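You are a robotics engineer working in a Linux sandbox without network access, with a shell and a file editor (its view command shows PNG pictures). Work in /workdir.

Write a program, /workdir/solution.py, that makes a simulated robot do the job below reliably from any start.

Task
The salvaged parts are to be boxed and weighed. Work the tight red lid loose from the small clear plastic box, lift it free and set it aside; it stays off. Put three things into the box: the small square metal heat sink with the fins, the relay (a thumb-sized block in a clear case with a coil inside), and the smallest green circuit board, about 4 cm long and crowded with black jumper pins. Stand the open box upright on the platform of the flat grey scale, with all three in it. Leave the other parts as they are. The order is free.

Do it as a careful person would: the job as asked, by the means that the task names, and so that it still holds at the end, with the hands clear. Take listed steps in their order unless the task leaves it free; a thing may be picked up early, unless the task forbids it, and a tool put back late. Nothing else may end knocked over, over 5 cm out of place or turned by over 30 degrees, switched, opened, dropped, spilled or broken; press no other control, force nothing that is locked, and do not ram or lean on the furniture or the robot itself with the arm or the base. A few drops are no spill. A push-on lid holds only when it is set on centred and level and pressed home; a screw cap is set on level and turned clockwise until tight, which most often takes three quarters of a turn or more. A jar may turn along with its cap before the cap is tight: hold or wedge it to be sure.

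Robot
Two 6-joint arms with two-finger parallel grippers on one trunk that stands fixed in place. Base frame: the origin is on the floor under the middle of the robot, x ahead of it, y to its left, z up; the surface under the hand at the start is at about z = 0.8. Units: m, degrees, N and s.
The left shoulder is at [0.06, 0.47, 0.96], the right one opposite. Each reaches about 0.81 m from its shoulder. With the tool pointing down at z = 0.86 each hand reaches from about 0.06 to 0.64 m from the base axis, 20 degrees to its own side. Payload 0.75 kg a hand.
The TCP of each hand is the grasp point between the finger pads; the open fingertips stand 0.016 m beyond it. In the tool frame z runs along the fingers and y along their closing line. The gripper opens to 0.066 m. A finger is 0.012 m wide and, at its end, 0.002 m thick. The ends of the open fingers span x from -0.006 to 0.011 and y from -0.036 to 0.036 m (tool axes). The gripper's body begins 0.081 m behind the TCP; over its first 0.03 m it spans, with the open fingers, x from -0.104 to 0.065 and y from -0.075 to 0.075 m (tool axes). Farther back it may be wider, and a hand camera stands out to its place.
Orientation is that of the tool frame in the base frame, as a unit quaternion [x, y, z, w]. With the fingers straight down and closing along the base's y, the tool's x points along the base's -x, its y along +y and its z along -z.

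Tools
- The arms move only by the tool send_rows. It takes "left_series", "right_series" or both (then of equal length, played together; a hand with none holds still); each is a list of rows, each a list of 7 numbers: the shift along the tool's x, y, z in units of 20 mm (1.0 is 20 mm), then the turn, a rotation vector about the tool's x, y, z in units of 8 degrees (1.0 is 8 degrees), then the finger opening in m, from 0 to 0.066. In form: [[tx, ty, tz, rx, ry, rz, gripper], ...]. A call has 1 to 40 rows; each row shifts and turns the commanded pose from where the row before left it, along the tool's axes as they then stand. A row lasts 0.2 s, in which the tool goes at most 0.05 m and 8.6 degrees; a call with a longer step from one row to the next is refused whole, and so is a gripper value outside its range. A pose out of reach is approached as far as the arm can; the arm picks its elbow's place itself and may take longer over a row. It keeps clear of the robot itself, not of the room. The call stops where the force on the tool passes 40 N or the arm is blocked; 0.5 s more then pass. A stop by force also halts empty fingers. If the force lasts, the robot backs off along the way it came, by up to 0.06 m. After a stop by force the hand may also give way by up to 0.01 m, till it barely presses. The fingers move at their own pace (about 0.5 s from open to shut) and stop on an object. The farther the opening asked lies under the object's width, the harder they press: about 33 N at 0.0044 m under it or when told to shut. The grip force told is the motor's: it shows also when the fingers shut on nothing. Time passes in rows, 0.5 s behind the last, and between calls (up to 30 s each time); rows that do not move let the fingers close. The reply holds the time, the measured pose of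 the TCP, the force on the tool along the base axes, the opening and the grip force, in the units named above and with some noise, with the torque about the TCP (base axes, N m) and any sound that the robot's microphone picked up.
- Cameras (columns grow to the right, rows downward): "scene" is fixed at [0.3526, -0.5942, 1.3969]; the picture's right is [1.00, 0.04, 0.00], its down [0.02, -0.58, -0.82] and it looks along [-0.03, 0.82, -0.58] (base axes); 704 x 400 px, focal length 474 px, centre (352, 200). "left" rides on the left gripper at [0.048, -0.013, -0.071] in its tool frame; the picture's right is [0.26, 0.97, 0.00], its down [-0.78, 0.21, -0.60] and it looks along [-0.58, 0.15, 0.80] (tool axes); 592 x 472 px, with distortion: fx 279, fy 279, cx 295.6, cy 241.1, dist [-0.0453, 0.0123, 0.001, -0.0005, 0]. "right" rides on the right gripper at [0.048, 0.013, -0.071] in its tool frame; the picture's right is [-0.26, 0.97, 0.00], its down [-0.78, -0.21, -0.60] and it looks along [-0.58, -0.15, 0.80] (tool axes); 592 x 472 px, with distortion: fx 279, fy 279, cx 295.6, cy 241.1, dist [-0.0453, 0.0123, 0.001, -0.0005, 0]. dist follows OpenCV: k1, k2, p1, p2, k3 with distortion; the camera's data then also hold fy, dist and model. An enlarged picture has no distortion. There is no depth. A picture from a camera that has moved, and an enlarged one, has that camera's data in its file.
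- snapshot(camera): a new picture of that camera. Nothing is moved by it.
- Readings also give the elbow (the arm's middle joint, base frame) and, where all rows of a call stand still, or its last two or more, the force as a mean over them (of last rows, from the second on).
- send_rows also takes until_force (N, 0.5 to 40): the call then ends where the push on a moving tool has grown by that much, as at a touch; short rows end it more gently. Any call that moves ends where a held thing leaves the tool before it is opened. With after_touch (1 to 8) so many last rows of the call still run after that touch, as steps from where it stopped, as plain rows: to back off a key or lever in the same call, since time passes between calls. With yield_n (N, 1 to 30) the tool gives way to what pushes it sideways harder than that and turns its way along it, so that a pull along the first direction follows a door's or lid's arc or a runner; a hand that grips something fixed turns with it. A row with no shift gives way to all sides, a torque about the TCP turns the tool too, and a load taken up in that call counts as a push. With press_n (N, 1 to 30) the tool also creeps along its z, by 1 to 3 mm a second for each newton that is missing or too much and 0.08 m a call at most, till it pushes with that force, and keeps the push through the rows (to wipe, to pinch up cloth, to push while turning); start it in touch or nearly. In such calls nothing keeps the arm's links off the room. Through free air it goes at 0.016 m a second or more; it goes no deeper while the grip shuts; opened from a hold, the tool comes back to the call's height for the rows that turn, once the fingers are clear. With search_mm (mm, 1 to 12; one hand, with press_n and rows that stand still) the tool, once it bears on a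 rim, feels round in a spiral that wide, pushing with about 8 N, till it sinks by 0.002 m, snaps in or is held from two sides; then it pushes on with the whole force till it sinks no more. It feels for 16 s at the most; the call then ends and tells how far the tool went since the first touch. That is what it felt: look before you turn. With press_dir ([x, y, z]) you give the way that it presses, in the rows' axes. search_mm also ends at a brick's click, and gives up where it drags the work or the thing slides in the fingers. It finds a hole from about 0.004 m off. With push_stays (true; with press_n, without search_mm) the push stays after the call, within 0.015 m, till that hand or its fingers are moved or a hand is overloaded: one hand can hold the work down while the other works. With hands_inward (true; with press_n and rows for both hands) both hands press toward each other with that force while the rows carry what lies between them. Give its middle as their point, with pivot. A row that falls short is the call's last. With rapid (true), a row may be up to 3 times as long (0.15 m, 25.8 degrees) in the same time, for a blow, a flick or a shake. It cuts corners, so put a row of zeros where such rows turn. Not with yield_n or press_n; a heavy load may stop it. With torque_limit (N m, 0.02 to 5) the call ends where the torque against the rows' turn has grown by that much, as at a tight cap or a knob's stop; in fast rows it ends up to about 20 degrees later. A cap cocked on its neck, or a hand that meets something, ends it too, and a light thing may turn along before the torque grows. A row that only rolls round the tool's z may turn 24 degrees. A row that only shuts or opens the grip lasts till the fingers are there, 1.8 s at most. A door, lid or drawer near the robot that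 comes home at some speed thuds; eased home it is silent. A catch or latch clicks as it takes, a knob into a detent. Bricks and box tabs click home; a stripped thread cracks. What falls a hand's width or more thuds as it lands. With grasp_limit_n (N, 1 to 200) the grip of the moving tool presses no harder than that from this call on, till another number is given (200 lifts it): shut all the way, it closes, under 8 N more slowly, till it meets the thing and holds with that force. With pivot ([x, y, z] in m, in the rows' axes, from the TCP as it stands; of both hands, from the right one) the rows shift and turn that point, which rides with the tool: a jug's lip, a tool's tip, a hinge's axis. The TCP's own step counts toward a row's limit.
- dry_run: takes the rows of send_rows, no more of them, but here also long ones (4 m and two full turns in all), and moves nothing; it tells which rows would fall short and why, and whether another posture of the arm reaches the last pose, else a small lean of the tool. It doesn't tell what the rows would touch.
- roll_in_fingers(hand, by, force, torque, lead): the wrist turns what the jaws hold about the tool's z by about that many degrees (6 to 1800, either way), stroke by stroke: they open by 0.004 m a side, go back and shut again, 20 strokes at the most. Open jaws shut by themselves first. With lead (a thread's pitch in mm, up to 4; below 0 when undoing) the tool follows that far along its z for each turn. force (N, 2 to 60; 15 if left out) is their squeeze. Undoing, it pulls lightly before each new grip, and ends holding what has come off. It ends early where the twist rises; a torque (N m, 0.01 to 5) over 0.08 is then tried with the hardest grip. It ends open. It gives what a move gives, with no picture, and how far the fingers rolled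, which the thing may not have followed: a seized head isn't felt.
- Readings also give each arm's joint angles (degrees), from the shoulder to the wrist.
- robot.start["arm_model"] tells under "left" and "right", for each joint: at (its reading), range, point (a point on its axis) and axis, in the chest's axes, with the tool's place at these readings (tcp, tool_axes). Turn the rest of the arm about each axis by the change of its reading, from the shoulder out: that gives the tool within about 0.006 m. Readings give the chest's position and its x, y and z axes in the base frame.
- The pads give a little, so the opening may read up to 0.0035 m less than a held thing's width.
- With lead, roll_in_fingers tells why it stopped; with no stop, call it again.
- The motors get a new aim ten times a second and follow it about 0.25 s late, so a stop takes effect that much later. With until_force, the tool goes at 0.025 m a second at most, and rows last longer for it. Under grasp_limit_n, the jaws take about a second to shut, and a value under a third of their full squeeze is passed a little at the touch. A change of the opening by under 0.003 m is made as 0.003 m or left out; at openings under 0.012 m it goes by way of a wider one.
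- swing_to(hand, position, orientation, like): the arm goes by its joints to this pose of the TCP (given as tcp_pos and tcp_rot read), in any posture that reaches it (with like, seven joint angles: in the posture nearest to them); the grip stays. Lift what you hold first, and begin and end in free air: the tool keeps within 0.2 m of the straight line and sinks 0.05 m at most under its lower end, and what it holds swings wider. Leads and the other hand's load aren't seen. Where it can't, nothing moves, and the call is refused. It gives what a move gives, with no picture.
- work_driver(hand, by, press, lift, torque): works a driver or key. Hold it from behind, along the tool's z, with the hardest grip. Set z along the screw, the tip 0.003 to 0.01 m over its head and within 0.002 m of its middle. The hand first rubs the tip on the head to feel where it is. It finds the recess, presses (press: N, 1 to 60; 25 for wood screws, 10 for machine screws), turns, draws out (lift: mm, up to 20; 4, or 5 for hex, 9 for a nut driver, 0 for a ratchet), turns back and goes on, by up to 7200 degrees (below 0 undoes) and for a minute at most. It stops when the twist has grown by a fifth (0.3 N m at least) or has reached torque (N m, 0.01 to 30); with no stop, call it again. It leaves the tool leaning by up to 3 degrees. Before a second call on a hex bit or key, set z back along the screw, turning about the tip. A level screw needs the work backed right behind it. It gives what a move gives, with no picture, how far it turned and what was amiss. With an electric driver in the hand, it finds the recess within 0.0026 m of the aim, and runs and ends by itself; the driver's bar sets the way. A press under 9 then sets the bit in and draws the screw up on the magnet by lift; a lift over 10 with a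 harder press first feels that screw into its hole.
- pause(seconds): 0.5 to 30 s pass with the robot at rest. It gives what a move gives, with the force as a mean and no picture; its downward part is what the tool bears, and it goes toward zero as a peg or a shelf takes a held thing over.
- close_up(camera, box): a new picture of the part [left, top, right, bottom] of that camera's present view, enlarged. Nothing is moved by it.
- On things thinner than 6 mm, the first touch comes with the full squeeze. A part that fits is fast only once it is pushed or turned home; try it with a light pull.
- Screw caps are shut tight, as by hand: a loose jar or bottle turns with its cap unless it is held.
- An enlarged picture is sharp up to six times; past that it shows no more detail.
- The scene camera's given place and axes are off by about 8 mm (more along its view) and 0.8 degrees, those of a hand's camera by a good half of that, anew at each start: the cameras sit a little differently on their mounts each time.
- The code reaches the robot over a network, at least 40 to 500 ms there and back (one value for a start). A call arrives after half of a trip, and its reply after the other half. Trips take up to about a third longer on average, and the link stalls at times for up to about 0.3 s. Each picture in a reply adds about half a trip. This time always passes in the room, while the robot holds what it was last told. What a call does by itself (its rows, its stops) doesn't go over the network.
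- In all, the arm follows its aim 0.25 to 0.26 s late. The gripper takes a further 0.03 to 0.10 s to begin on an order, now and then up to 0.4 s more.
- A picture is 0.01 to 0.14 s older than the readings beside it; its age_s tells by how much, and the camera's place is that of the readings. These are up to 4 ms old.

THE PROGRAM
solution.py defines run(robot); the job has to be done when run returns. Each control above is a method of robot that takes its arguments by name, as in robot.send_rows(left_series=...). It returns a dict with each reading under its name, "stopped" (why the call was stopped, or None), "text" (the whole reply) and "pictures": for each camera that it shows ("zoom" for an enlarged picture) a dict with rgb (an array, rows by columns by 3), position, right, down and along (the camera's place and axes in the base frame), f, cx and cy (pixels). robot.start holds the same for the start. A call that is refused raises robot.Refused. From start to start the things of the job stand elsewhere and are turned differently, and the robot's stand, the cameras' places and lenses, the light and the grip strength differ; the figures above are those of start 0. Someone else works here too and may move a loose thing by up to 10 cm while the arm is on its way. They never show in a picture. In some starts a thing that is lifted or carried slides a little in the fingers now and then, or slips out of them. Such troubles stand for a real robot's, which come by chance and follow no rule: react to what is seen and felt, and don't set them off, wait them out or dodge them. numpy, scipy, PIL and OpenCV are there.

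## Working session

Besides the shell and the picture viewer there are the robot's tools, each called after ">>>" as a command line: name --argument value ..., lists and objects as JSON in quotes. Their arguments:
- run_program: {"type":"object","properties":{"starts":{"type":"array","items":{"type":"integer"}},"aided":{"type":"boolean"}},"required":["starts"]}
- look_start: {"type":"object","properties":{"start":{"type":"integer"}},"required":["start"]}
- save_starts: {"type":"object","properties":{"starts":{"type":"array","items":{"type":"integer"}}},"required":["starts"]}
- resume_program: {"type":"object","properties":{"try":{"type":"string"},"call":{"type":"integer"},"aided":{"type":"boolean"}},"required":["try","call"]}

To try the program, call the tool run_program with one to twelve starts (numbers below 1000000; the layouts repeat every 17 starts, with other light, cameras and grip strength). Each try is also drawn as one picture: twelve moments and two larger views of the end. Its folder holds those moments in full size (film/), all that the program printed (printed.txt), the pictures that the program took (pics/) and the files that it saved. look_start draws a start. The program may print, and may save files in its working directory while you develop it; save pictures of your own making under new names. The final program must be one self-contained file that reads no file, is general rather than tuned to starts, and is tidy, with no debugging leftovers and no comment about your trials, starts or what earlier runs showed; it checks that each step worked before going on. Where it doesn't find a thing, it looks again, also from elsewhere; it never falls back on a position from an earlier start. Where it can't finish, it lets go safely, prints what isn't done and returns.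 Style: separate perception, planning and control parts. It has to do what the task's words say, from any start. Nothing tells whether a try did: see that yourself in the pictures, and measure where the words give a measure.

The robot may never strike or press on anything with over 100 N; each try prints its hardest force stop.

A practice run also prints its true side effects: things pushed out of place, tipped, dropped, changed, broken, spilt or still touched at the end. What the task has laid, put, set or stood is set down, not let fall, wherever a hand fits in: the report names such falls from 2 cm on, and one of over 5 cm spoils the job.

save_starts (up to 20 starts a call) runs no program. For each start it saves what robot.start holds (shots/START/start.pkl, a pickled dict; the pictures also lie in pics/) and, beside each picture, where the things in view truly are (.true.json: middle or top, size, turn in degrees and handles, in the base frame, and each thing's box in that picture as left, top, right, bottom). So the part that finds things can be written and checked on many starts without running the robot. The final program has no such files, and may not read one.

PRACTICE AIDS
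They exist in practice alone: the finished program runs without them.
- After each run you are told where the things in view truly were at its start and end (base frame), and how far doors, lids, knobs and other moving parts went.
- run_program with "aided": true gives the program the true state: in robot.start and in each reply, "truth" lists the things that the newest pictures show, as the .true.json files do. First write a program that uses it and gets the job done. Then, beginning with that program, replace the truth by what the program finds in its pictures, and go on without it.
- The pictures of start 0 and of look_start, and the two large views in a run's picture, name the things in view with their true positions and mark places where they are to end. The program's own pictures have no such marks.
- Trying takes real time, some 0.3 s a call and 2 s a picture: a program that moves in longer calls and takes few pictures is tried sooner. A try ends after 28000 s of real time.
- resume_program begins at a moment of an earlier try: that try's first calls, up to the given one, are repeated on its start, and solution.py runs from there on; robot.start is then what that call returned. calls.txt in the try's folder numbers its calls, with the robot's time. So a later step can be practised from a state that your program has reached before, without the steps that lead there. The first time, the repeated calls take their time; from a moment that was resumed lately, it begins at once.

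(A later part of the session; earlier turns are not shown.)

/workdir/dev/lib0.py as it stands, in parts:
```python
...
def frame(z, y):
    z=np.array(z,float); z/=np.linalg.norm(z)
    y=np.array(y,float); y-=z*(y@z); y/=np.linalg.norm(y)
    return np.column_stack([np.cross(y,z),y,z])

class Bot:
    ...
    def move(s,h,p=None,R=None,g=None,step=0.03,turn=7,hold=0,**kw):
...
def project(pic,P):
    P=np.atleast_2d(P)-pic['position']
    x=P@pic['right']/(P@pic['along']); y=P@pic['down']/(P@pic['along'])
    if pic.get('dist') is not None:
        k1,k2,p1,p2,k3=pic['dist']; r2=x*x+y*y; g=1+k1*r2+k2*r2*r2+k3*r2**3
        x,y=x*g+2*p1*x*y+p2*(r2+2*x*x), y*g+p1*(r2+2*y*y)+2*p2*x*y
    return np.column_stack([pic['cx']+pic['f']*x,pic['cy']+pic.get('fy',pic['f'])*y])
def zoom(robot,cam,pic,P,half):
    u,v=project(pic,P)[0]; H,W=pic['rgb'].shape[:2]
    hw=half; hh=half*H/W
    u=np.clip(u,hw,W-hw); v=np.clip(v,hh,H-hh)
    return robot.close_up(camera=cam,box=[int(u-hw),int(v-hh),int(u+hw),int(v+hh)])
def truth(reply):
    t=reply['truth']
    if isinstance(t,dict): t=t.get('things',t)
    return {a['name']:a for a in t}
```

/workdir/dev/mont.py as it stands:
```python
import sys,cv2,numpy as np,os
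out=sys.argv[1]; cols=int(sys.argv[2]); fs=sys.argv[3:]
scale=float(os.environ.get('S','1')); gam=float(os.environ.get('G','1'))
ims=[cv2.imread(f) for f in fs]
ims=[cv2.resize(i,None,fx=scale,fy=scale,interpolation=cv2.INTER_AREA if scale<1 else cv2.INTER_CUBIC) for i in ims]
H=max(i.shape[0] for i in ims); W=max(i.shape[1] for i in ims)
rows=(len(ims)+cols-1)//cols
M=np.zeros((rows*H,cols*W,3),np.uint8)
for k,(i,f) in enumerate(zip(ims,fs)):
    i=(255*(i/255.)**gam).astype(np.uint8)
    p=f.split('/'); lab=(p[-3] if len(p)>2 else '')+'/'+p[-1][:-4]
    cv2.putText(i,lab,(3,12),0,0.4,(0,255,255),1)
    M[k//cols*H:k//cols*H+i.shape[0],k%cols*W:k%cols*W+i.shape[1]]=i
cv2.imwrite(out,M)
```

View /workdir/dev/a.png

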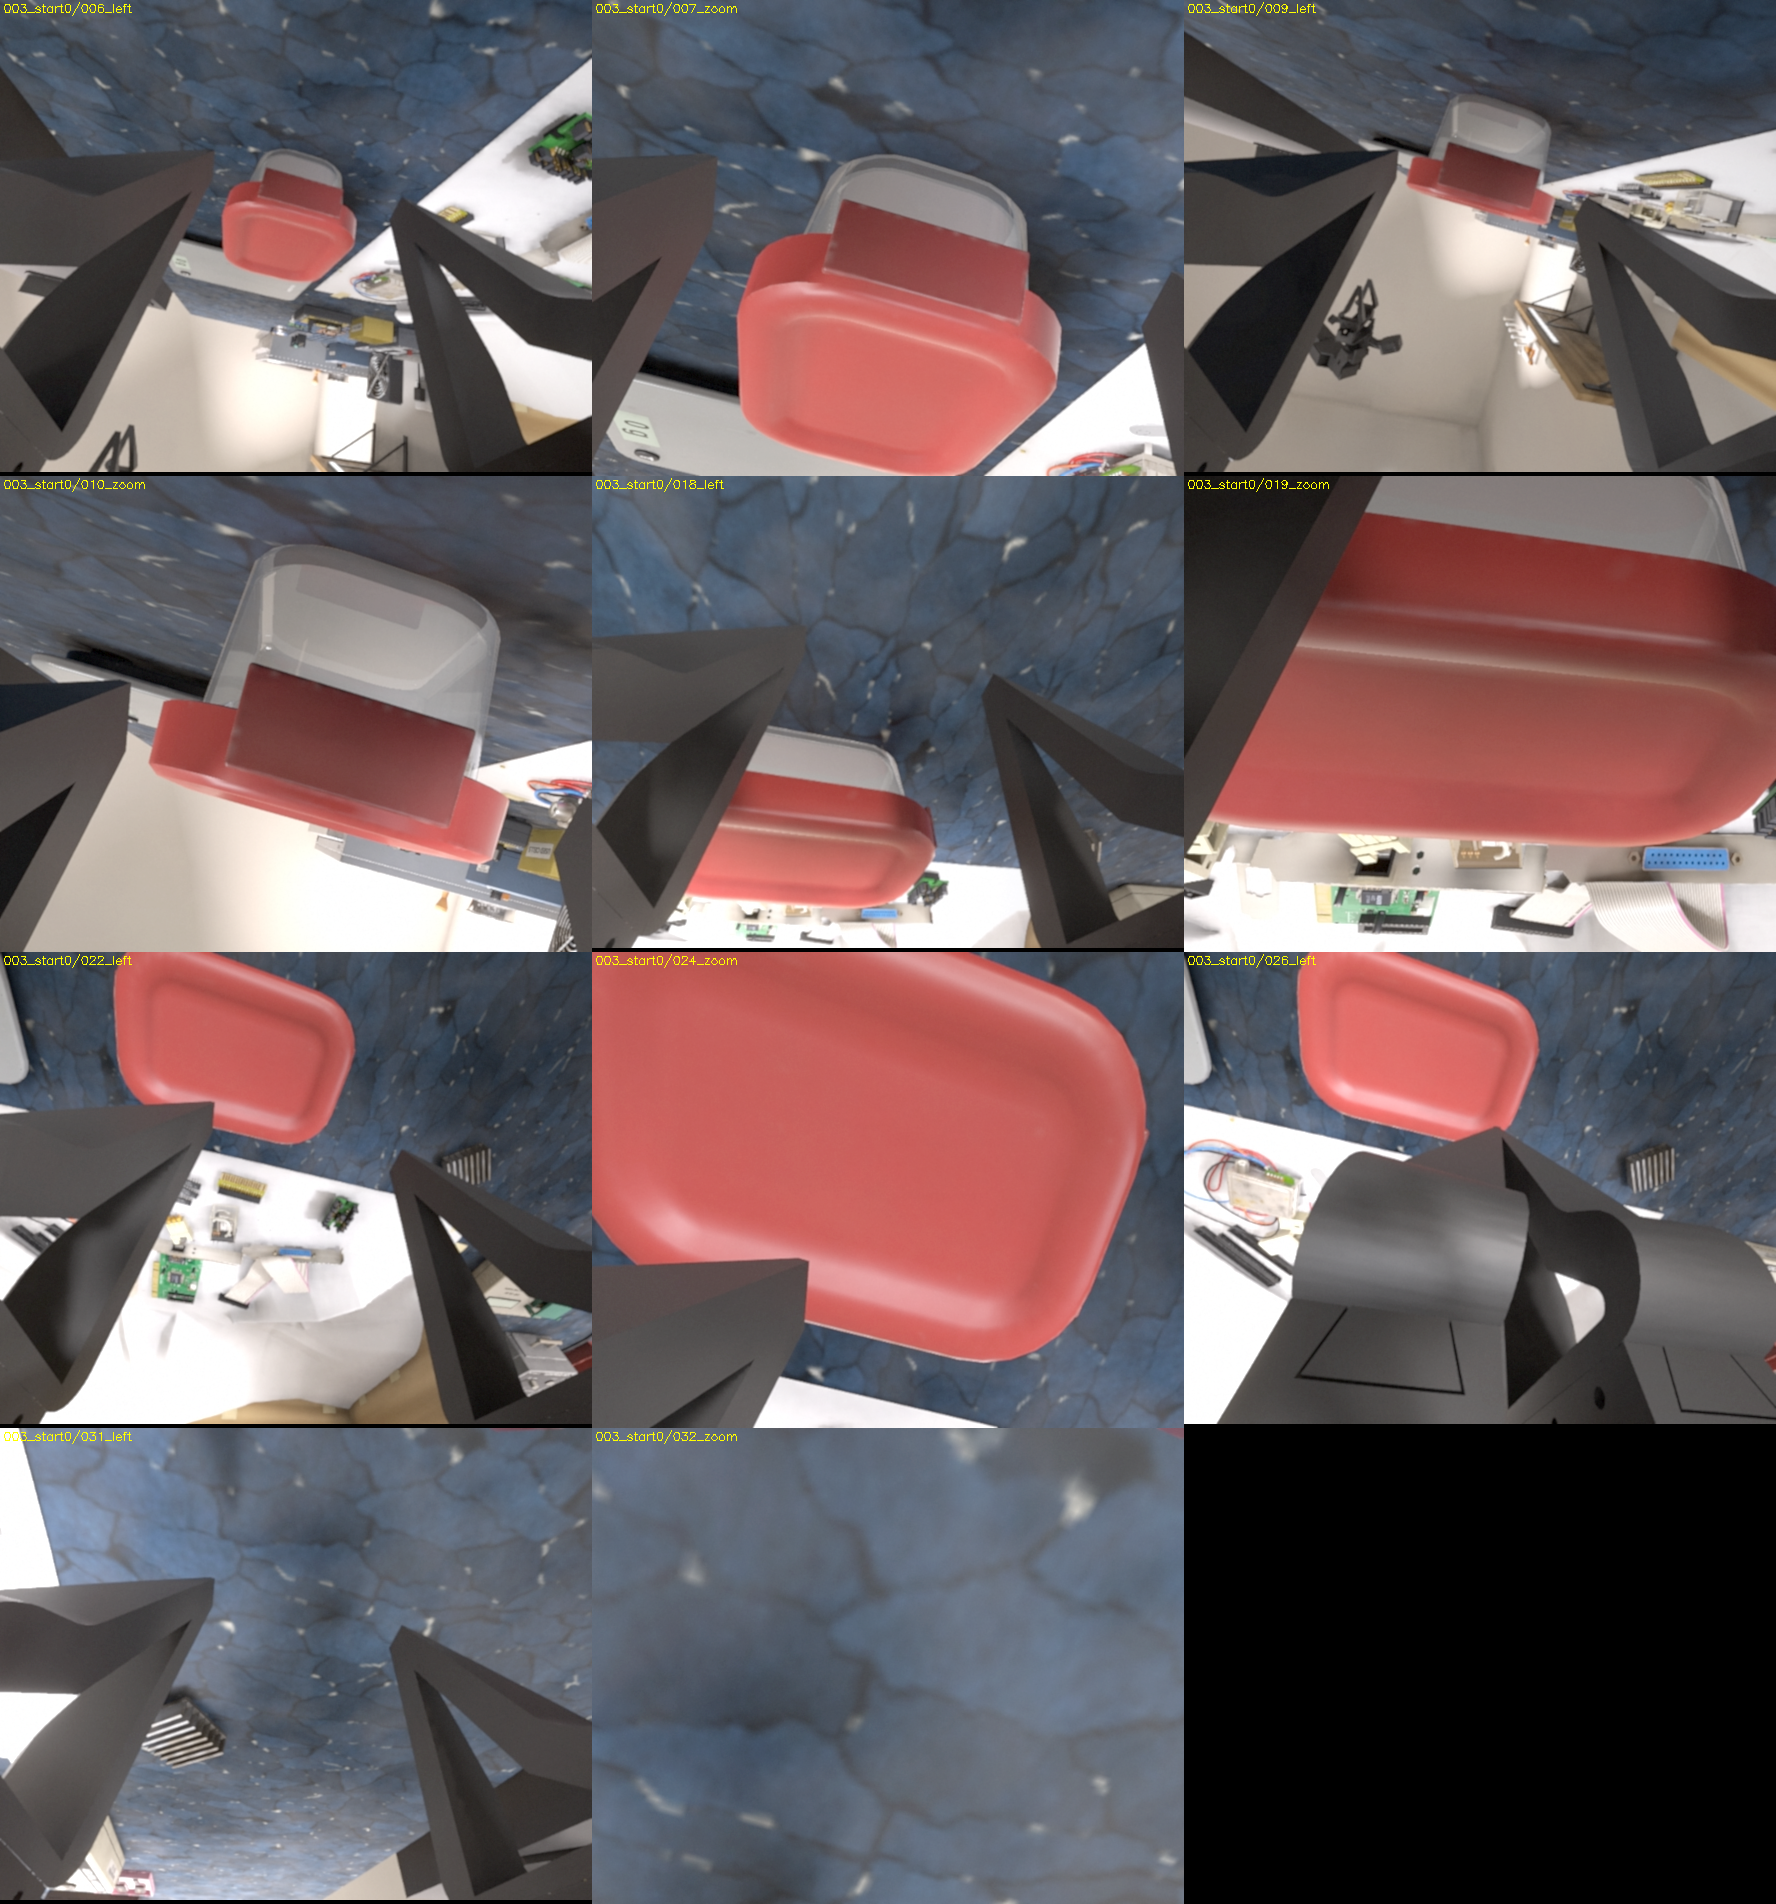

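```bash
cd /workdir; cat > dev/e1.py <<'E'
def run(robot):
    b=Bot(robot)
    T=truth(robot.start)
    sc=robot.start['pictures']['scene']
    L=np.array(T['lid']['centre'])
    zoom(robot,'scene',sc,L-[0,0,0.02],70)
    D=frame([0,0,-1],[0,1,0])
    def look(h,P,half):
        r=robot.snapshot(camera=h)
        zoom(robot,h,r['pictures'][h],P,half)
    r=b.move('right',[0.25,-0.3,1.1],D)
    r=b.move('left',[0.35,L[1]+0.2,1.0],D)
    Rz=frame([0,-0.5,-0.85],[1,0,0])
    r=b.move('left',[L[0],L[1]+0.16,0.9],Rz)
    Rz=frame([0,-0.77,-0.64],[1,0,0])
    r=b.move('left',[L[0],L[1]+0.16,0.83],Rz)
    look('left',L+[0,0.05,-0.02],100)
    r=b.move('left',[L[0],L[1]+0.11,0.83],Rz)
    look('left',L+[0,0.05,-0.02],140)
    Rz=frame([0,-0.94,-0.34],[1,0,0])
    r=b.move('left',[L[0],L[1]+0.14,0.855],Rz)
    look('left',L+[0,0.05,-0.02],100)
    b.move('left',[L[0],L[1]+0.16,0.96],frame([0,-0.5,-0.85],[1,0,0]))
    b.move('left',[L[0],L[1]+0.16,0.96],D)
    b.move('left',[L[0]-0.14,L[1]+0.0,0.96],D)
    Rz=frame([0.5,0,-0.85],[0,1,0])
    b.move('left',[L[0]-0.14,L[1]+0.0,0.84],Rz)
    look('left',L-[0,0,0.02],130)
    b.move('left',[L[0]-0.10,L[1]+0.03,0.84],Rz)
    look('left',L-[0,0,0.02],130)
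    b.move('left',[L[0]-0.14,L[1]+0.0,0.96],D)
E
cat dev/lib0.py dev/e1.py > solution.py
```

```text
(no output)
```

>>> run_program --starts '[7]' --aided true

```text
start 7: the program ran to its end; ended at 23 s after 23 calls; force stops 0; side effects: none; picture: runs/004_start7/film.png
truly, at the start (base frame, m): parts box middle [0.47, 0.08, 0.826], turned -90.0 degrees; heat sink middle [0.487, 0.32, 0.807], turned -131.0 degrees; jumper board middle [0.595, 0.212, 0.811], turned -119.0 degrees; clear relay middle [0.648, 0.092, 0.812], turned -83.0 degrees; parts scale pan top [0.448, -0.15, 0.818], turned -90.0 degrees; parts scale tare button middle [0.344, -0.205, 0.819], slid to -0.0 (shut 0.0, open 0.002); lid middle [0.47, 0.08, 0.851], turned -90.0 degrees; parts scale middle [0.43, -0.15, 0.809], turned -90.0 degrees; edge connector adapter middle [0.6, 0.101, 0.804], turned -95.0 degrees; 20-pin memory chip marked 006 middle [0.604, 0.05, 0.805], turned -102.0 degrees; 20-pin memory chip marked 005 middle [0.614, 0.049, 0.805], turned -112.0 degrees; printer port bracket middle [0.677, 0.178, 0.813], turned -82.0 degrees; tin signal modulator middle [0.628, -0.043, 0.813], turned -98.0 degrees; red wire middle [0.631, -0.067, 0.803]; 16-pin memory chip middle [0.628, 0.046, 0.805], turned -98.0 degrees; orange wire middle [0.639, -0.066, 0.805]
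truly, at the end (base frame, m): parts box middle [0.47, 0.08, 0.826], turned -90.0 degrees; heat sink middle [0.487, 0.32, 0.807], turned -131.0 degrees; jumper board middle [0.595, 0.212, 0.811], turned -119.0 degrees; clear relay middle [0.648, 0.092, 0.812], turned -83.0 degrees; parts scale pan top [0.448, -0.15, 0.818], turned -90.0 degrees; lid middle [0.47, 0.08, 0.851], turned -90.0 degrees; parts scale middle [0.43, -0.15, 0.809], turned -90.0 degrees; parts scale tare button middle [0.344, -0.205, 0.819], slid to -0.0 (shut 0.0, open 0.002); 20-pin memory chip marked 006 middle [0.604, 0.05, 0.805], turned -102.0 degrees; edge connector adapter middle [0.6, 0.101, 0.804], turned -95.0 degrees; 20-pin memory chip marked 005 middle [0.614, 0.049, 0.805], turned -112.0 degrees; 16-pin memory chip middle [0.628, 0.046, 0.805], turned -98.0 degrees; tin signal modulator middle [0.628, -0.043, 0.813], turned -98.0 degrees; slot cover middle [0.647, 0.022, 0.805], turned -59.0 degrees; red wire middle [0.631, -0.067, 0.803]; orange wire middle [0.639, -0.066, 0.805]
truly, parts that move: parts scale tare button slides from 0 (shut) to 2 (open) mm: -0 at the start, -0 to -0 on the way, -0 at the end; chip tester power switch slides from 0 (shut) to 12 (open) mm: 0 at the start, 0 to 0 on the way, 0 at the end
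right t 2.3 pos [ 0.2526 -0.2977  1.1004] err mm [2.6 2.3 0.4] rot err [ 0.1 -0.1  0. ] F [7.2, 8.1, 5.2] M [0.21, -0.32, 0.0] w 0.0659 0.2 q [41.8, -18.7, 0.0, 101.7, 0.1, 96.9, 41.8]  
left t 3.5 pos [0.3511 0.2775 0.996 ] err mm [ 1.1 -2.5 -4. ] rot err [0.3 0.8 0.2] F [14.1, -9.1, 3.9] M [0.22, 0.18, -0.01] w 0.0659 0.0 q [33.4, -0.1, 0.0, 102.5, 0.2, 78.5, 33.5]  
left t 6.9 pos [0.4677 0.2395 0.9025] err mm [-2.3 -0.5  2.5] rot err [-0.3 -0.2  0.3] F [-15.5, 3.6, 0.7] M [0.09, -0.33, 0.15] w 0.0659 0.0 q [17.5, 21.1, 0.0, 97.7, 35.7, 56.5, -91.2]  
left t 8.1 pos [0.4746 0.2381 0.8364] err mm [ 4.6 -1.9  6.4] rot err [ 0.1 -1.  -0.3] F [2.8, -1.5, 3.7] M [0.24, -0.19, 0.2] w 0.0659 0.0 q [10.7, 32.7, 0.0, 103.3, 65.9, 55.6, -125.8]  
left t 9.3 pos [0.4679 0.19   0.8354] err mm [-2.1  0.   5.4] rot err [-0.3  0.  -0.4] F [-12.5, 5.0, 4.5] M [-0.09, 0.15, -0.32] w 0.0659 0.1 q [17.1, 34.0, 0.0, 101.4, 68.8, 52.5, -122.2]  
left t 10.8 pos [0.4727 0.2168 0.8608] err mm [ 2.7 -3.2  5.8] rot err [-0.1 -0.7 -0. ] F [2.8, -1.0, 4.6] M [0.32, -0.07, 0.11] w 0.0659 0.1 q [9.0, 37.3, 0.0, 103.9, 84.1, 69.0, -139.4]  
left t 12.8 pos [0.4682 0.2407 0.9456] err mm [ -1.8   0.7 -14.4] rot err [-0.4  2.1  0.4] F [0.6, 1.8, -9.4] M [-0.07, -0.25, 0.18] w 0.0659 0.1 q [17.1, 18.7, 0.0, 92.3, 33.3, 64.9, -85.4]  
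left t 16.2 pos [0.4692 0.241  0.9622] err mm [-0.8  1.   2.2] rot err [-0.5 -0.3 -0.2] F [-17.0, 9.8, -4.5] M [-0.26, -0.22, 0.0] w 0.0659 0.1 q [29.1, 22.9, 0.0, 77.0, 0.3, 79.7, 28.8]  
left t 18.4 pos [0.3327 0.082  0.9617] err mm [2.7 2.  1.7] rot err [-0.2 -0.3 -0.1] F [-11.3, 16.0, -4.4] M [-0.34, -0.14, -0.03] w 0.0659 0.1 q [55.0, 24.0, 0.0, 75.2, -0.2, 80.3, 54.9]  
left t 20.0 pos [0.3307 0.0766 0.8491] err mm [ 0.7 -3.4  9.1] rot err [-0.5 -0.4  0.8] F [1.3, -3.1, 6.3] M [0.3, 0.05, 0.17] w 0.0659 0.1 q [66.8, 26.7, 0.0, 100.2, -39.7, 47.3, 93.8]  
left t 21.2 pos [0.3681 0.1076 0.8364] err mm [-1.9 -2.4 -3.6] rot err [0.7 0.2 0.5] F [5.3, -11.7, -2.3] M [0.22, 0.1, 0.29] w 0.0659 0.1 q [60.5, 27.0, 0.0, 102.7, -40.9, 43.0, 89.6]  
left t 23.1 pos [0.3285 0.0796 0.9568] err mm [-1.5 -0.4 -3.2] rot err [ 0.6 -0.6  0. ] F [-9.1, 10.4, -5.4] M [-0.15, -0.19, 0.03] w 0.0659 0.2 q [55.8, 24.5, 0.0, 75.4, -0.8, 80.3, 56.0]
```

```bash
cd /workdir; P=runs/004_start7/pics; ls $P/*.png; G=0.7 python3 dev/mont.py dev/a.png 3 $(ls $P/*zoom.png)
```

```text
runs/004_start7/pics/000_left.png
runs/004_start7/pics/000_right.png
runs/004_start7/pics/000_scene.png
runs/004_start7/pics/001_zoom.png
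runs/004_start7/pics/007_left.png
runs/004_start7/pics/008_zoom.png
runs/004_start7/pics/010_left.png
runs/004_start7/pics/011_zoom.png
runs/004_start7/pics/013_left.png
runs/004_start7/pics/014_zoom.png
runs/004_start7/pics/021_left.png
runs/004_start7/pics/022_zoom.png
runs/004_start7/pics/024_left.png
runs/004_start7/pics/025_zoom.png
```

View /workdir/dev/a.png

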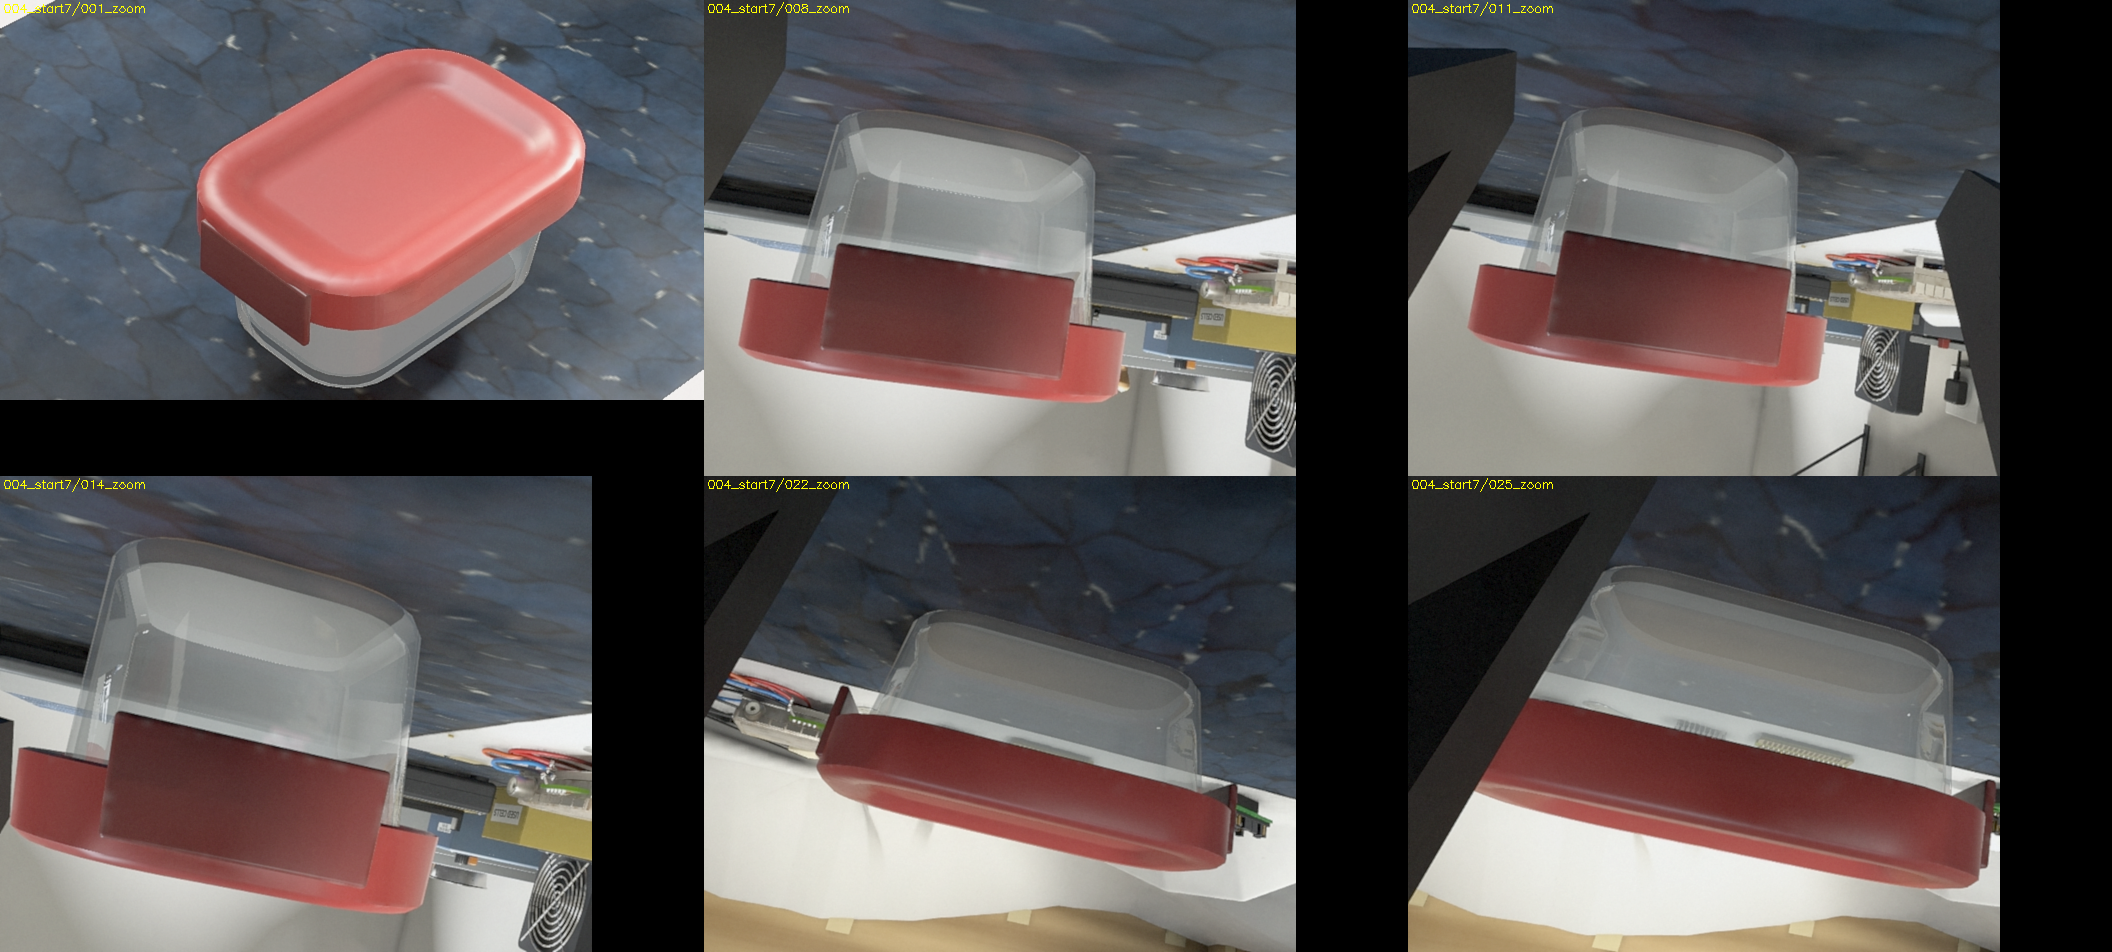

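```bash
cd /workdir; cat > dev/fitshape.py <<'E'
import sys; sys.path.insert(0,'dev')
from lib0 import *
from scipy.optimize import least_squares
def load(f):
    p=json.load(open(f+'.json')); p={k:(np.array(v) if isinstance(v,list) else v) for k,v in p.items()}
    p['rgb']=cv2.imread(f+'.png')[:,:,::-1].copy(); return p
def ring(a,b,r,z,n=6):
    pts=[]
    for k,(sx,sy) in enumerate([(1,1),(-1,1),(-1,-1),(1,-1)]):
        for t in np.linspace(0,np.pi/2,n+1)+k*np.pi/2:
            pts.append([sx*(a-r)+r*np.cos(t),sy*(b-r)+r*np.sin(t),z])
    return np.array(pts)
def lidparts(s):
    a,b,r,zb,zs,ins,fw,fy,fz0,fz1=s
    body=np.vstack([ring(a,b,r,zb),ring(a,b,r,zs),ring(a-ins*.3,b-ins*.3,r-ins*.3,zs+(0.06-zs)*.7),ring(a-ins,b-ins,r-ins,0.06)])
    fl=[np.array([[x,sg*y,z] for x in(-fw,fw) for y in (fy-0.002,fy) for z in (fz0,fz1)]) for sg in (1,-1)]
    return [body]+fl
def adj(pic,d):
    R=Rot.from_rotvec(d[3:]).as_matrix(); q=dict(pic)
    for k in('right','down','along'): q[k]=R@pic[k]
    q['position']=pic['position']+d[:3]; return q
def sd(hull,P):
    A=hull; B=np.roll(hull,-1,0); E=B-A; n=np.c_[E[:,1],-E[:,0]]; n/=np.linalg.norm(n,axis=1)[:,None]+1e-9
    if ((A.mean(0)-A)*n).sum()>0: n=-n
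    return ((P[:,None]-A[None])*n[None]).sum(2).max(1)
def hull(uv):
    return uv[cv2.convexHull(uv.astype(np.float32),returnPoints=False)[:,0]]
def redpts(pic):
    im=cv2.GaussianBlur(pic['rgb'].astype(np.float32),(0,0),1)
    m=((im[...,0]>1.35*im[...,1]+4)&(im[...,0]>1.3*im[...,2]+4)&(im[...,2]>0.7*im[...,1])).astype(np.uint8)
    c=max(cv2.findContours(m,cv2.RETR_EXTERNAL,cv2.CHAIN_APPROX_NONE)[0],key=cv2.contourArea)[:,0].astype(float)
    H,W=m.shape
    c=c[(c[:,0]>2)&(c[:,1]>2)&(c[:,0]<W-3)&(c[:,1]<H-3)]
    return c[::4]+0.5
if __name__=='__main__':
    fs=[('runs/004_start7/pics/%s_zoom'%n,[0.47,0.08,0.8]) for n in ['001','008','011','014','022','025']]+[('runs/003_start0/pics/%s_zoom'%n,[0.42,0.13,0.8]) for n in ['007','010','024']]
    pics=[load(f) for f,_ in fs]; pts=[redpts(p) for p in pics]
    s0=np.array([0.045,0.065,0.026,0.043,0.054,0.006,0.025,0.067,0.035,0.055])
    def res1(s,d,k):
        q=adj(pics[k],d)
        r=np.min([sd(hull(project(q,P+fs[k][1])),pts[k]) for P in lidparts(s)],0)
        return np.r_[r,d[:3]/0.006,d[3:]/0.06]
    ds=[]
    for k in range(len(pics)):
        d=np.zeros(6)
        for fsq in (30,8,2): d=least_squares(lambda d:res1(s0,d,k),d,loss='cauchy',f_scale=fsq,x_scale=0.01).x
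        ds.append(d)
    def res(x):
        s=np.r_[s0[:2],x[:8]]
        return np.concatenate([res1(s,x[8+6*k:14+6*k],k) for k in range(len(pics))])
    o=least_squares(res,np.r_[s0[2:],np.concatenate(ds)],loss='cauchy',f_scale=1.5,x_scale=0.01,max_nfev=40)
    s=np.r_[s0[:2],o.x[:8]]; print(s*1000)
    out=[]
    for k,p in enumerate(pics):
        d=o.x[8+6*k:14+6*k]; print(fs[k][0],d[:3]*1000,np.degrees(d[3:]),np.median(np.abs(res1(s,d,k))))
        out.append((adj(p,d),fs[k][1]))
    pickle.dump((s,out),open('dev/shape.pkl','wb'))
E
python3 dev/fitshape.py
cat > dev/ov.py <<'E'
from fitshape import *
s,out=pickle.load(open('dev/shape.pkl','rb'))
ims=[]
for q,c in [out[i] for i in (0,2,3,4,5,7)]:
    im=(255*(q['rgb'][:,:,::-1]/255.)**.7).astype(np.uint8).copy()
    for P in lidparts(s): cv2.polylines(im,[np.int32((hull(project(q,P+c))-.5)*16)],True,(0,255,0),1,cv2.LINE_AA,4)
    B=np.vstack([ring(0.0325,0.0525,0.014,0.0),ring(0.037,0.057,0.018,0.045)])
    for u in project(q,B+c): cv2.circle(im,tuple(np.int32((u-.5)*16)),16,(0,255,255),-1,cv2.LINE_AA,4)
    ims.append(cv2.copyMakeBorder(im,0,472-im.shape[0],0,704-im.shape[1],0))
cv2.imwrite('dev/a.png',np.vstack([np.hstack(ims[:3]),np.hstack(ims[3:])]))
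E
python3 dev/ov.py
```

```text
[45.     65.     29.8788 44.4386 59.9508  0.235  25.0817 64.6127 35.0642 58.1747]
runs/004_start7/pics/001_zoom [7.944  7.9333 5.0912] [-0.9046  1.4037  0.5372] 0.4051751615677266
runs/004_start7/pics/008_zoom [-2.4833 -4.6254 20.9606] [ 8.0066 -2.0482  3.4348] 0.5717140947422337
runs/004_start7/pics/011_zoom [-0.7889 -5.5104 20.7957] [ 9.9928 -1.7306  2.9269] 0.7801265968514537
runs/004_start7/pics/014_zoom [-3.1452 -4.3399 -6.8917] [-0.979  -0.8126  3.8349] 0.5757870103085543
runs/004_start7/pics/022_zoom [-4.243   2.2455  2.3468] [-3.8954  2.1989 -3.2846] 0.3741252676763622
runs/004_start7/pics/025_zoom [-14.9041 -16.0814   9.0438] [-3.6427  3.3234  0.0634] 0.6978960950688888
runs/003_start0/pics/007_zoom [-4.3644 -4.7361  6.7677] [ 1.8486  2.7589 -0.1236] 0.3870441030686802
runs/003_start0/pics/010_zoom [-4.9948 -5.0726  9.7862] [ 0.1941  3.3931 -1.9802] 0.42602852207698305
runs/003_start0/pics/024_zoom [ 12.2178 -10.8419   4.6502] [5.241  1.2927 2.7846] 0.6586297747876109Traceback (most recent call last):
  File "/workdir/dev/ov.py", line 9, in <module>
    ims.append(cv2.copyMakeBorder(im,0,472-im.shape[0],0,704-im.shape[1],0))
               ~~~~~~~~~~~~~~~~~~^^^^^^^^^^^^^^^^^^^^^^^^^^^^^^^^^^^^^^^^^^
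cv2.error: OpenCV(4.12.0) /io/opencv/modules/core/src/copy.cpp:1160: error: (-215:Assertion failed) top >= 0 && bottom >= 0 && left >= 0 && right >= 0 && _src.dims() <= 2 in function 'copyMakeBorder'
```

View /workdir/dev/a.png

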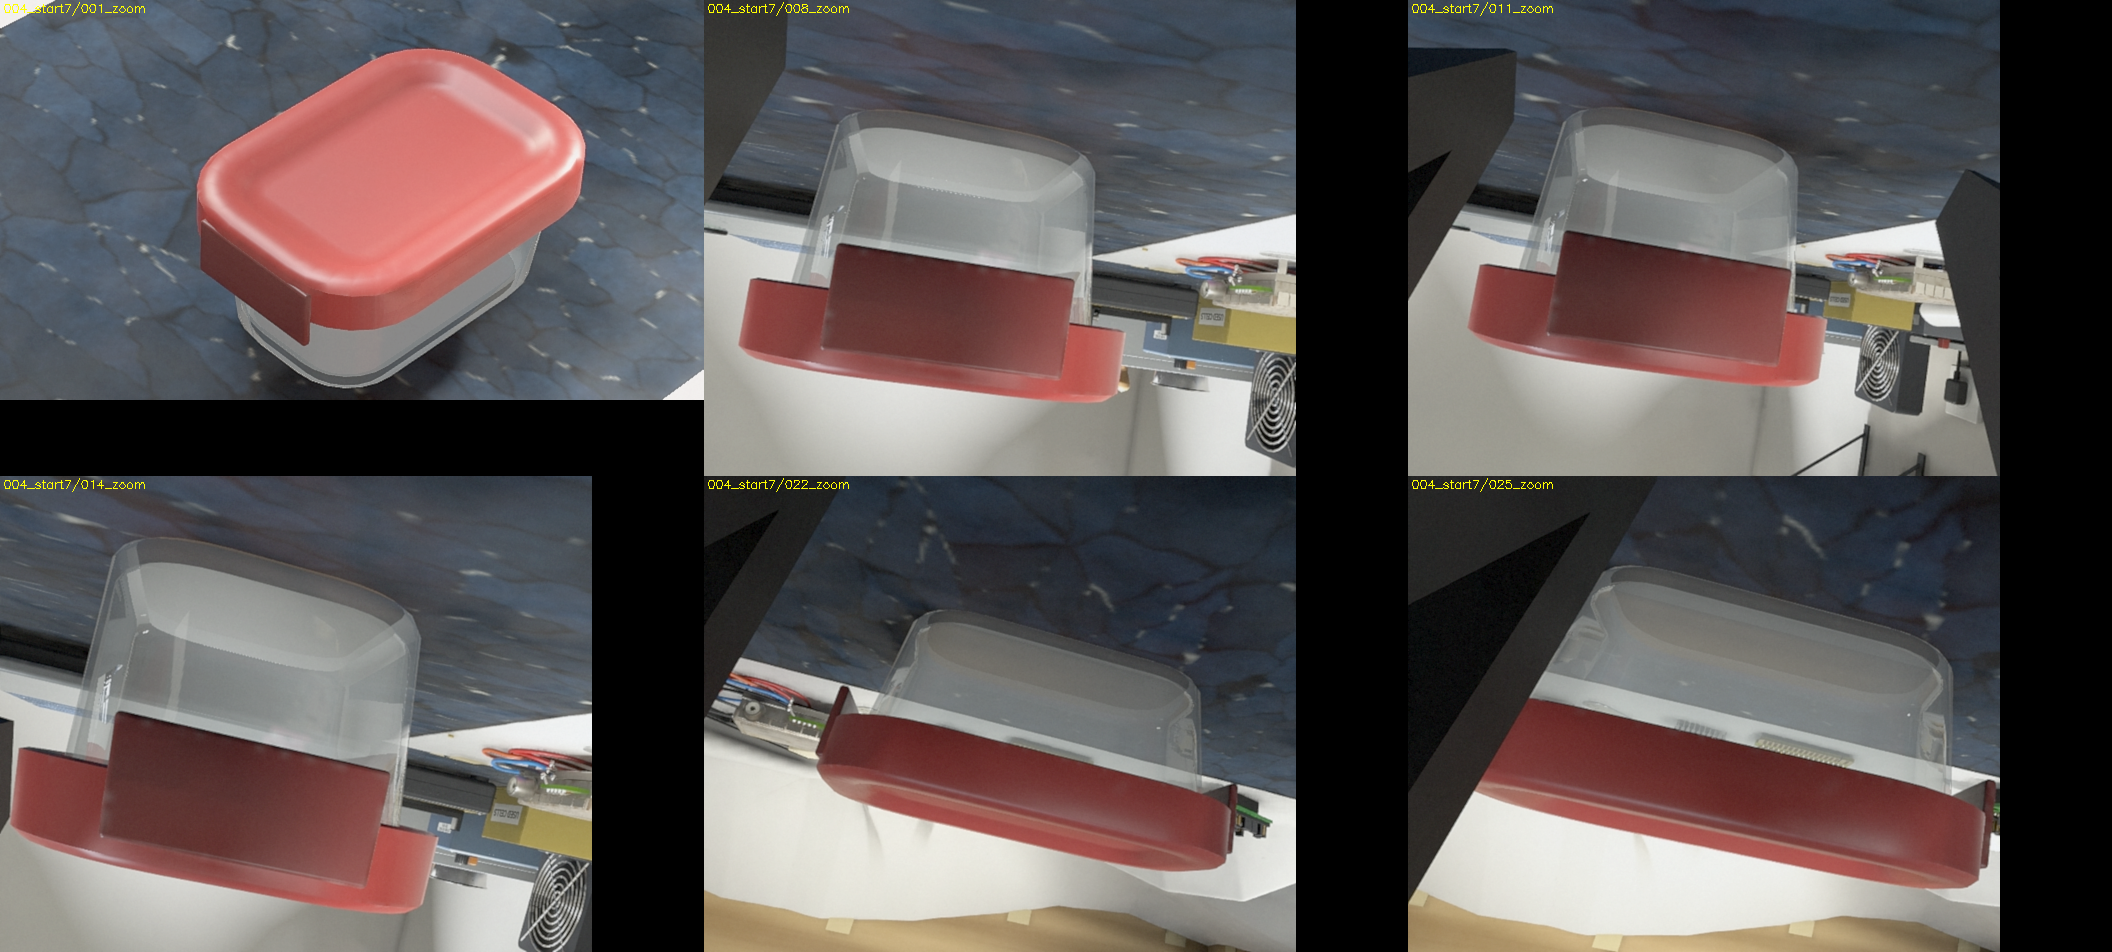

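```bash
cd /workdir; cat > dev/fit2.py <<'E'
from fitshape import *
fs=[('runs/004_start7/pics/%s_zoom'%n,[0.47,0.08,0.8]) for n in ['001','008','011','014','022','025']]+[('runs/003_start0/pics/%s_zoom'%n,[0.42,0.13,0.8]) for n in ['007','010','024']]
pics=[load(f) for f,_ in fs]; pts=[redpts(p) for p in pics]
def o(p,dx,dy): return np.array(p,float)-[dx,dy]
bx={0:o([[237,305],[240,325],[255,345],[300,372],[330,385],[352,388],[378,381],[450,340],[515,300],[530,280],[539,240]],0,0),
 1:o([[795,275],[815,200],[835,128],[847,116],[880,111],[960,119],[1040,136],[1075,151],[1094,172],[1093,250],[1092,315]],704,0),
 2:o([[1527,262],[1545,190],[1561,123],[1573,111],[1605,107],[1680,118],[1750,135],[1780,150],[1797,173],[1797,240],[1797,300]],1408,0),
 3:o([[67,750],[90,650],[112,555],[128,541],[165,537],[260,553],[350,579],[395,604],[420,637],[412,730],[404,820]],0,476),
 4:o([[873,712],[893,665],[914,622],[928,611],[960,610],[1060,632],[1160,660],[1188,674],[1200,692],[1201,740],[1202,785]],704,476),
 5:o([[1610,567],[1640,566],[1770,594],[1900,629],[1935,647],[1951,670],[1951,730],[1951,785]],1408,476)}
s0=np.array([0.028,0.043,0.054,0.006,0.025,0.067,0.035,0.055, 0.0325,0.0525,0.018,0.037,0.057,0.022])
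sig=np.array([5,.1,1,1,3,1,3,3, 9,9,9,9,9,9])*1e-3
def boxpts(t): return np.vstack([ring(t[0]-.002,t[1]-.002,t[2]-.002,0),ring(t[0],t[1],t[2],0.003),ring(t[3],t[4],t[5],0.045)])
def res1(x,d,k):
    q=adj(pics[k],d); s=np.r_[0.045,0.065,x[:8]]
    r=np.min([sd(hull(project(q,P+fs[k][1])),pts[k]) for P in lidparts(s)],0)
    rb=3*sd(hull(project(q,boxpts(x[8:14])+fs[k][1])),bx[k]) if k in bx else []
    return np.r_[r*.5,rb,d[:3]/0.006,d[3:]/0.06]
ds=[]
for k in range(len(pics)):
    d=np.zeros(6)
    for fsq in (100,8,2): d=least_squares(lambda d:res1(s0,d,k),d,loss='cauchy',f_scale=fsq,x_scale=0.01).x
    ds.append(d)
def res(x): return np.concatenate([res1(x,x[14+6*k:20+6*k],k) for k in range(len(pics))]+[(x[:14]-s0)/sig])
o=least_squares(res,np.r_[s0,np.concatenate(ds)],loss='soft_l1',f_scale=2,x_scale=0.01,max_nfev=40)
x=o.x; print(x[:14]*1000)
ims=[]
for k,p in enumerate(pics):
    d=o.x[14+6*k:20+6*k]; print(fs[k][0],d[:3]*1000,np.degrees(d[3:]),np.median(np.abs(res1(x,d,k))))
    q=adj(p,d); c=fs[k][1]
    im=(255*(q['rgb'][:,:,::-1]/255.)**.7).astype(np.uint8).copy()
    for P in lidparts(np.r_[0.045,0.065,x[:8]]): cv2.polylines(im,[np.int32((hull(project(q,P+c))-.5)*16)],True,(0,255,0),1,cv2.LINE_AA,4)
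    for u in project(q,boxpts(x[8:14])+c): cv2.circle(im,tuple(np.int32((u-.5)*16)),16,(0,255,255),-1,cv2.LINE_AA,4)
    ims.append(cv2.copyMakeBorder(im,0,480-im.shape[0],0,704-im.shape[1],0))
cv2.imwrite('dev/a.png',np.vstack([np.hstack([ims[0],ims[2]]),np.hstack([ims[4],ims[7]])]))
E
python3 dev/fit2.py
```

```text
[29.3948 42.9306 57.579   2.878  24.9795 65.1492 33.5293 54.3447 34.0838 54.6859 28.4556 34.9434 53.4911  7.3902]
runs/004_start7/pics/001_zoom [ 1.9383 -0.2014  5.3519] [-0.4582  0.8876  0.2753] 0.22292990053660944
runs/004_start7/pics/008_zoom [-1.9796 -4.0288  2.5861] [ 2.5844 -2.0946  3.3842] 0.23686592632714043
runs/004_start7/pics/011_zoom [-3.0471 -4.9738  0.9207] [ 1.9276 -1.9152  3.9406] 0.24753716474815785
runs/004_start7/pics/014_zoom [-2.8803 -3.5946  3.6276] [ 3.0231 -1.0879  3.704 ] 0.21945064927439684
runs/004_start7/pics/022_zoom [-4.6773 -1.5717 -1.941 ] [-3.7478  1.2679 -2.4143] 0.22192407033587955
runs/004_start7/pics/025_zoom [-2.684  -6.5607 -1.5078] [-3.7705  0.971  -1.013 ] 0.17360203778082317
runs/003_start0/pics/007_zoom [-3.9679 -3.7373  4.1763] [ 1.4641  3.0023 -0.0952] 0.26863069249029214
runs/003_start0/pics/010_zoom [-5.2437 -4.4174  6.3917] [-0.5171  3.2483 -1.9279] 0.16146304069474482
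runs/003_start0/pics/024_zoom [7.2701 2.5979 0.0515] [ 0.6485 -0.3783  5.9833] 1.332420524768202
```

View /workdir/dev/a.png

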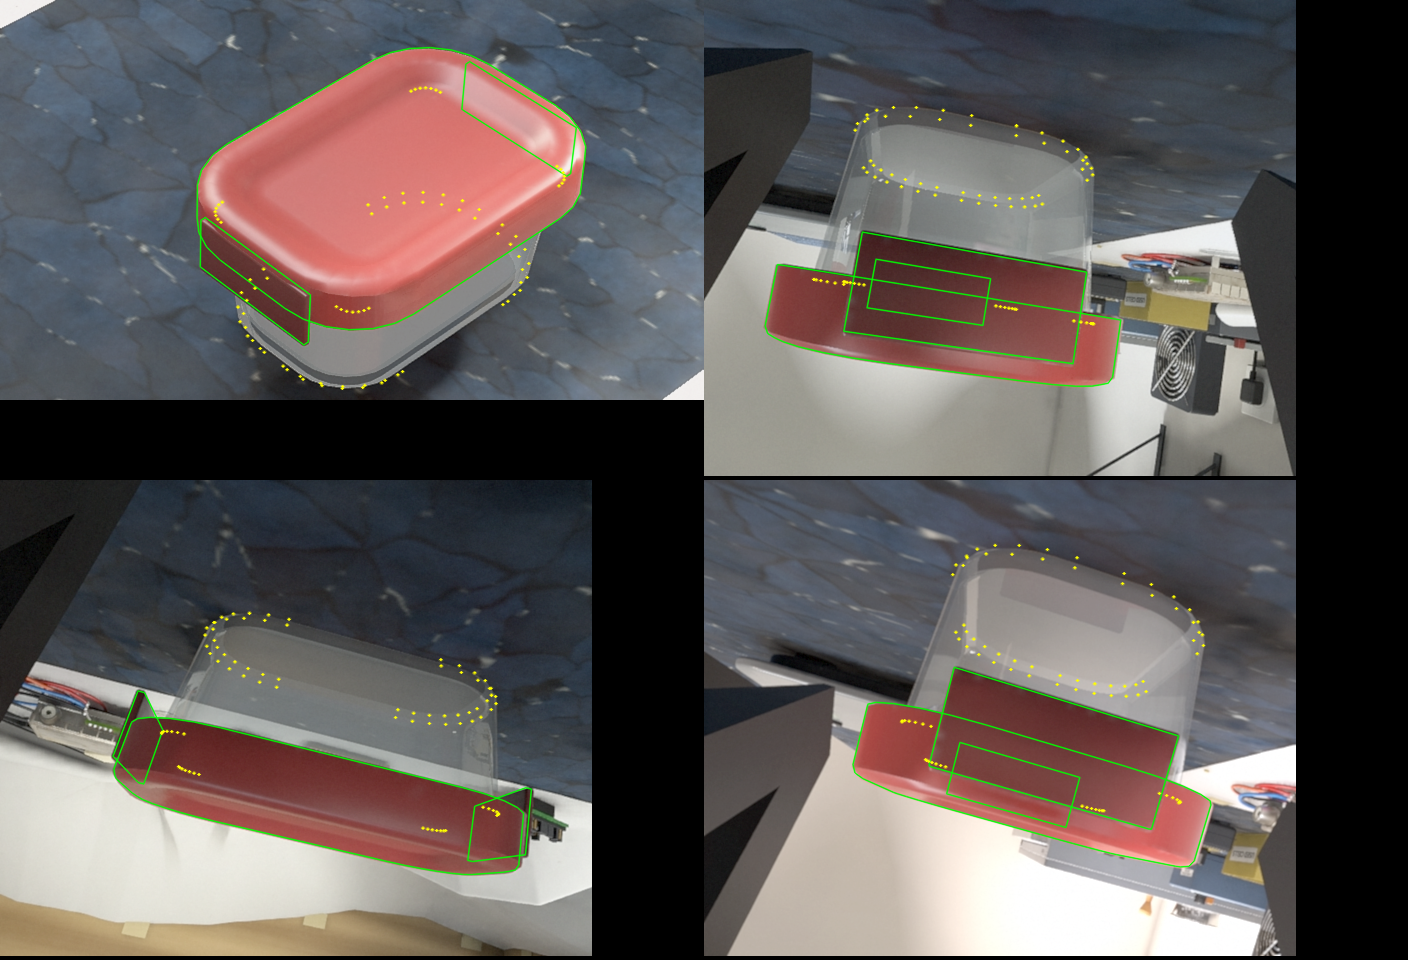

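```bash
cd /workdir; G=0.6 S=0.7 python3 dev/mont.py dev/a.png 4 shots/{1,2,3,4,5,6}/pics/000_left.png shots/{1,2,3,4,5,6}/pics/000_right.png; G=0.55 S=2 python3 dev/mont.py dev/b.png 1 runs/004_start7/pics/013_left.png; cat shots/{1,2,3}/pics/000_left.json
```

```text
{"position": [0.2708, 0.1418, 1.1087], "right": [-0.2536, 0.9672, 0.012], "down": [0.7807, 0.1973, 0.593], "along": [0.5711, 0.1598, -0.8052], "f": 279.0, "cx": 295.6, "cy": 241.1, "fy": 279.0, "dist": [-0.0453, 0.0123, 0.001, -0.0005, 0], "model": "radial", "age_s": 0.026}{"position": [0.321, 0.1858, 1.1093], "right": [-0.2549, 0.9669, 0.0097], "down": [0.7802, 0.1998, 0.5928], "along": [0.5713, 0.1586, -0.8053], "f": 279.0, "cx": 295.6, "cy": 241.1, "fy": 279.0, "dist": [-0.0453, 0.0123, 0.001, -0.0005, 0], "model": "radial", "age_s": 0.095}{"position": [0.2338, 0.2024, 1.2193], "right": [-0.2541, 0.9672, 0.0087], "down": [0.7797, 0.1995, 0.5935], "along": [0.5722, 0.1575, -0.8048], "f": 279.0, "cx": 295.6, "cy": 241.1, "fy": 279.0, "dist": [-0.0453, 0.0123, 0.001, -0.0005, 0], "model": "radial", "age_s": 0.015}
```

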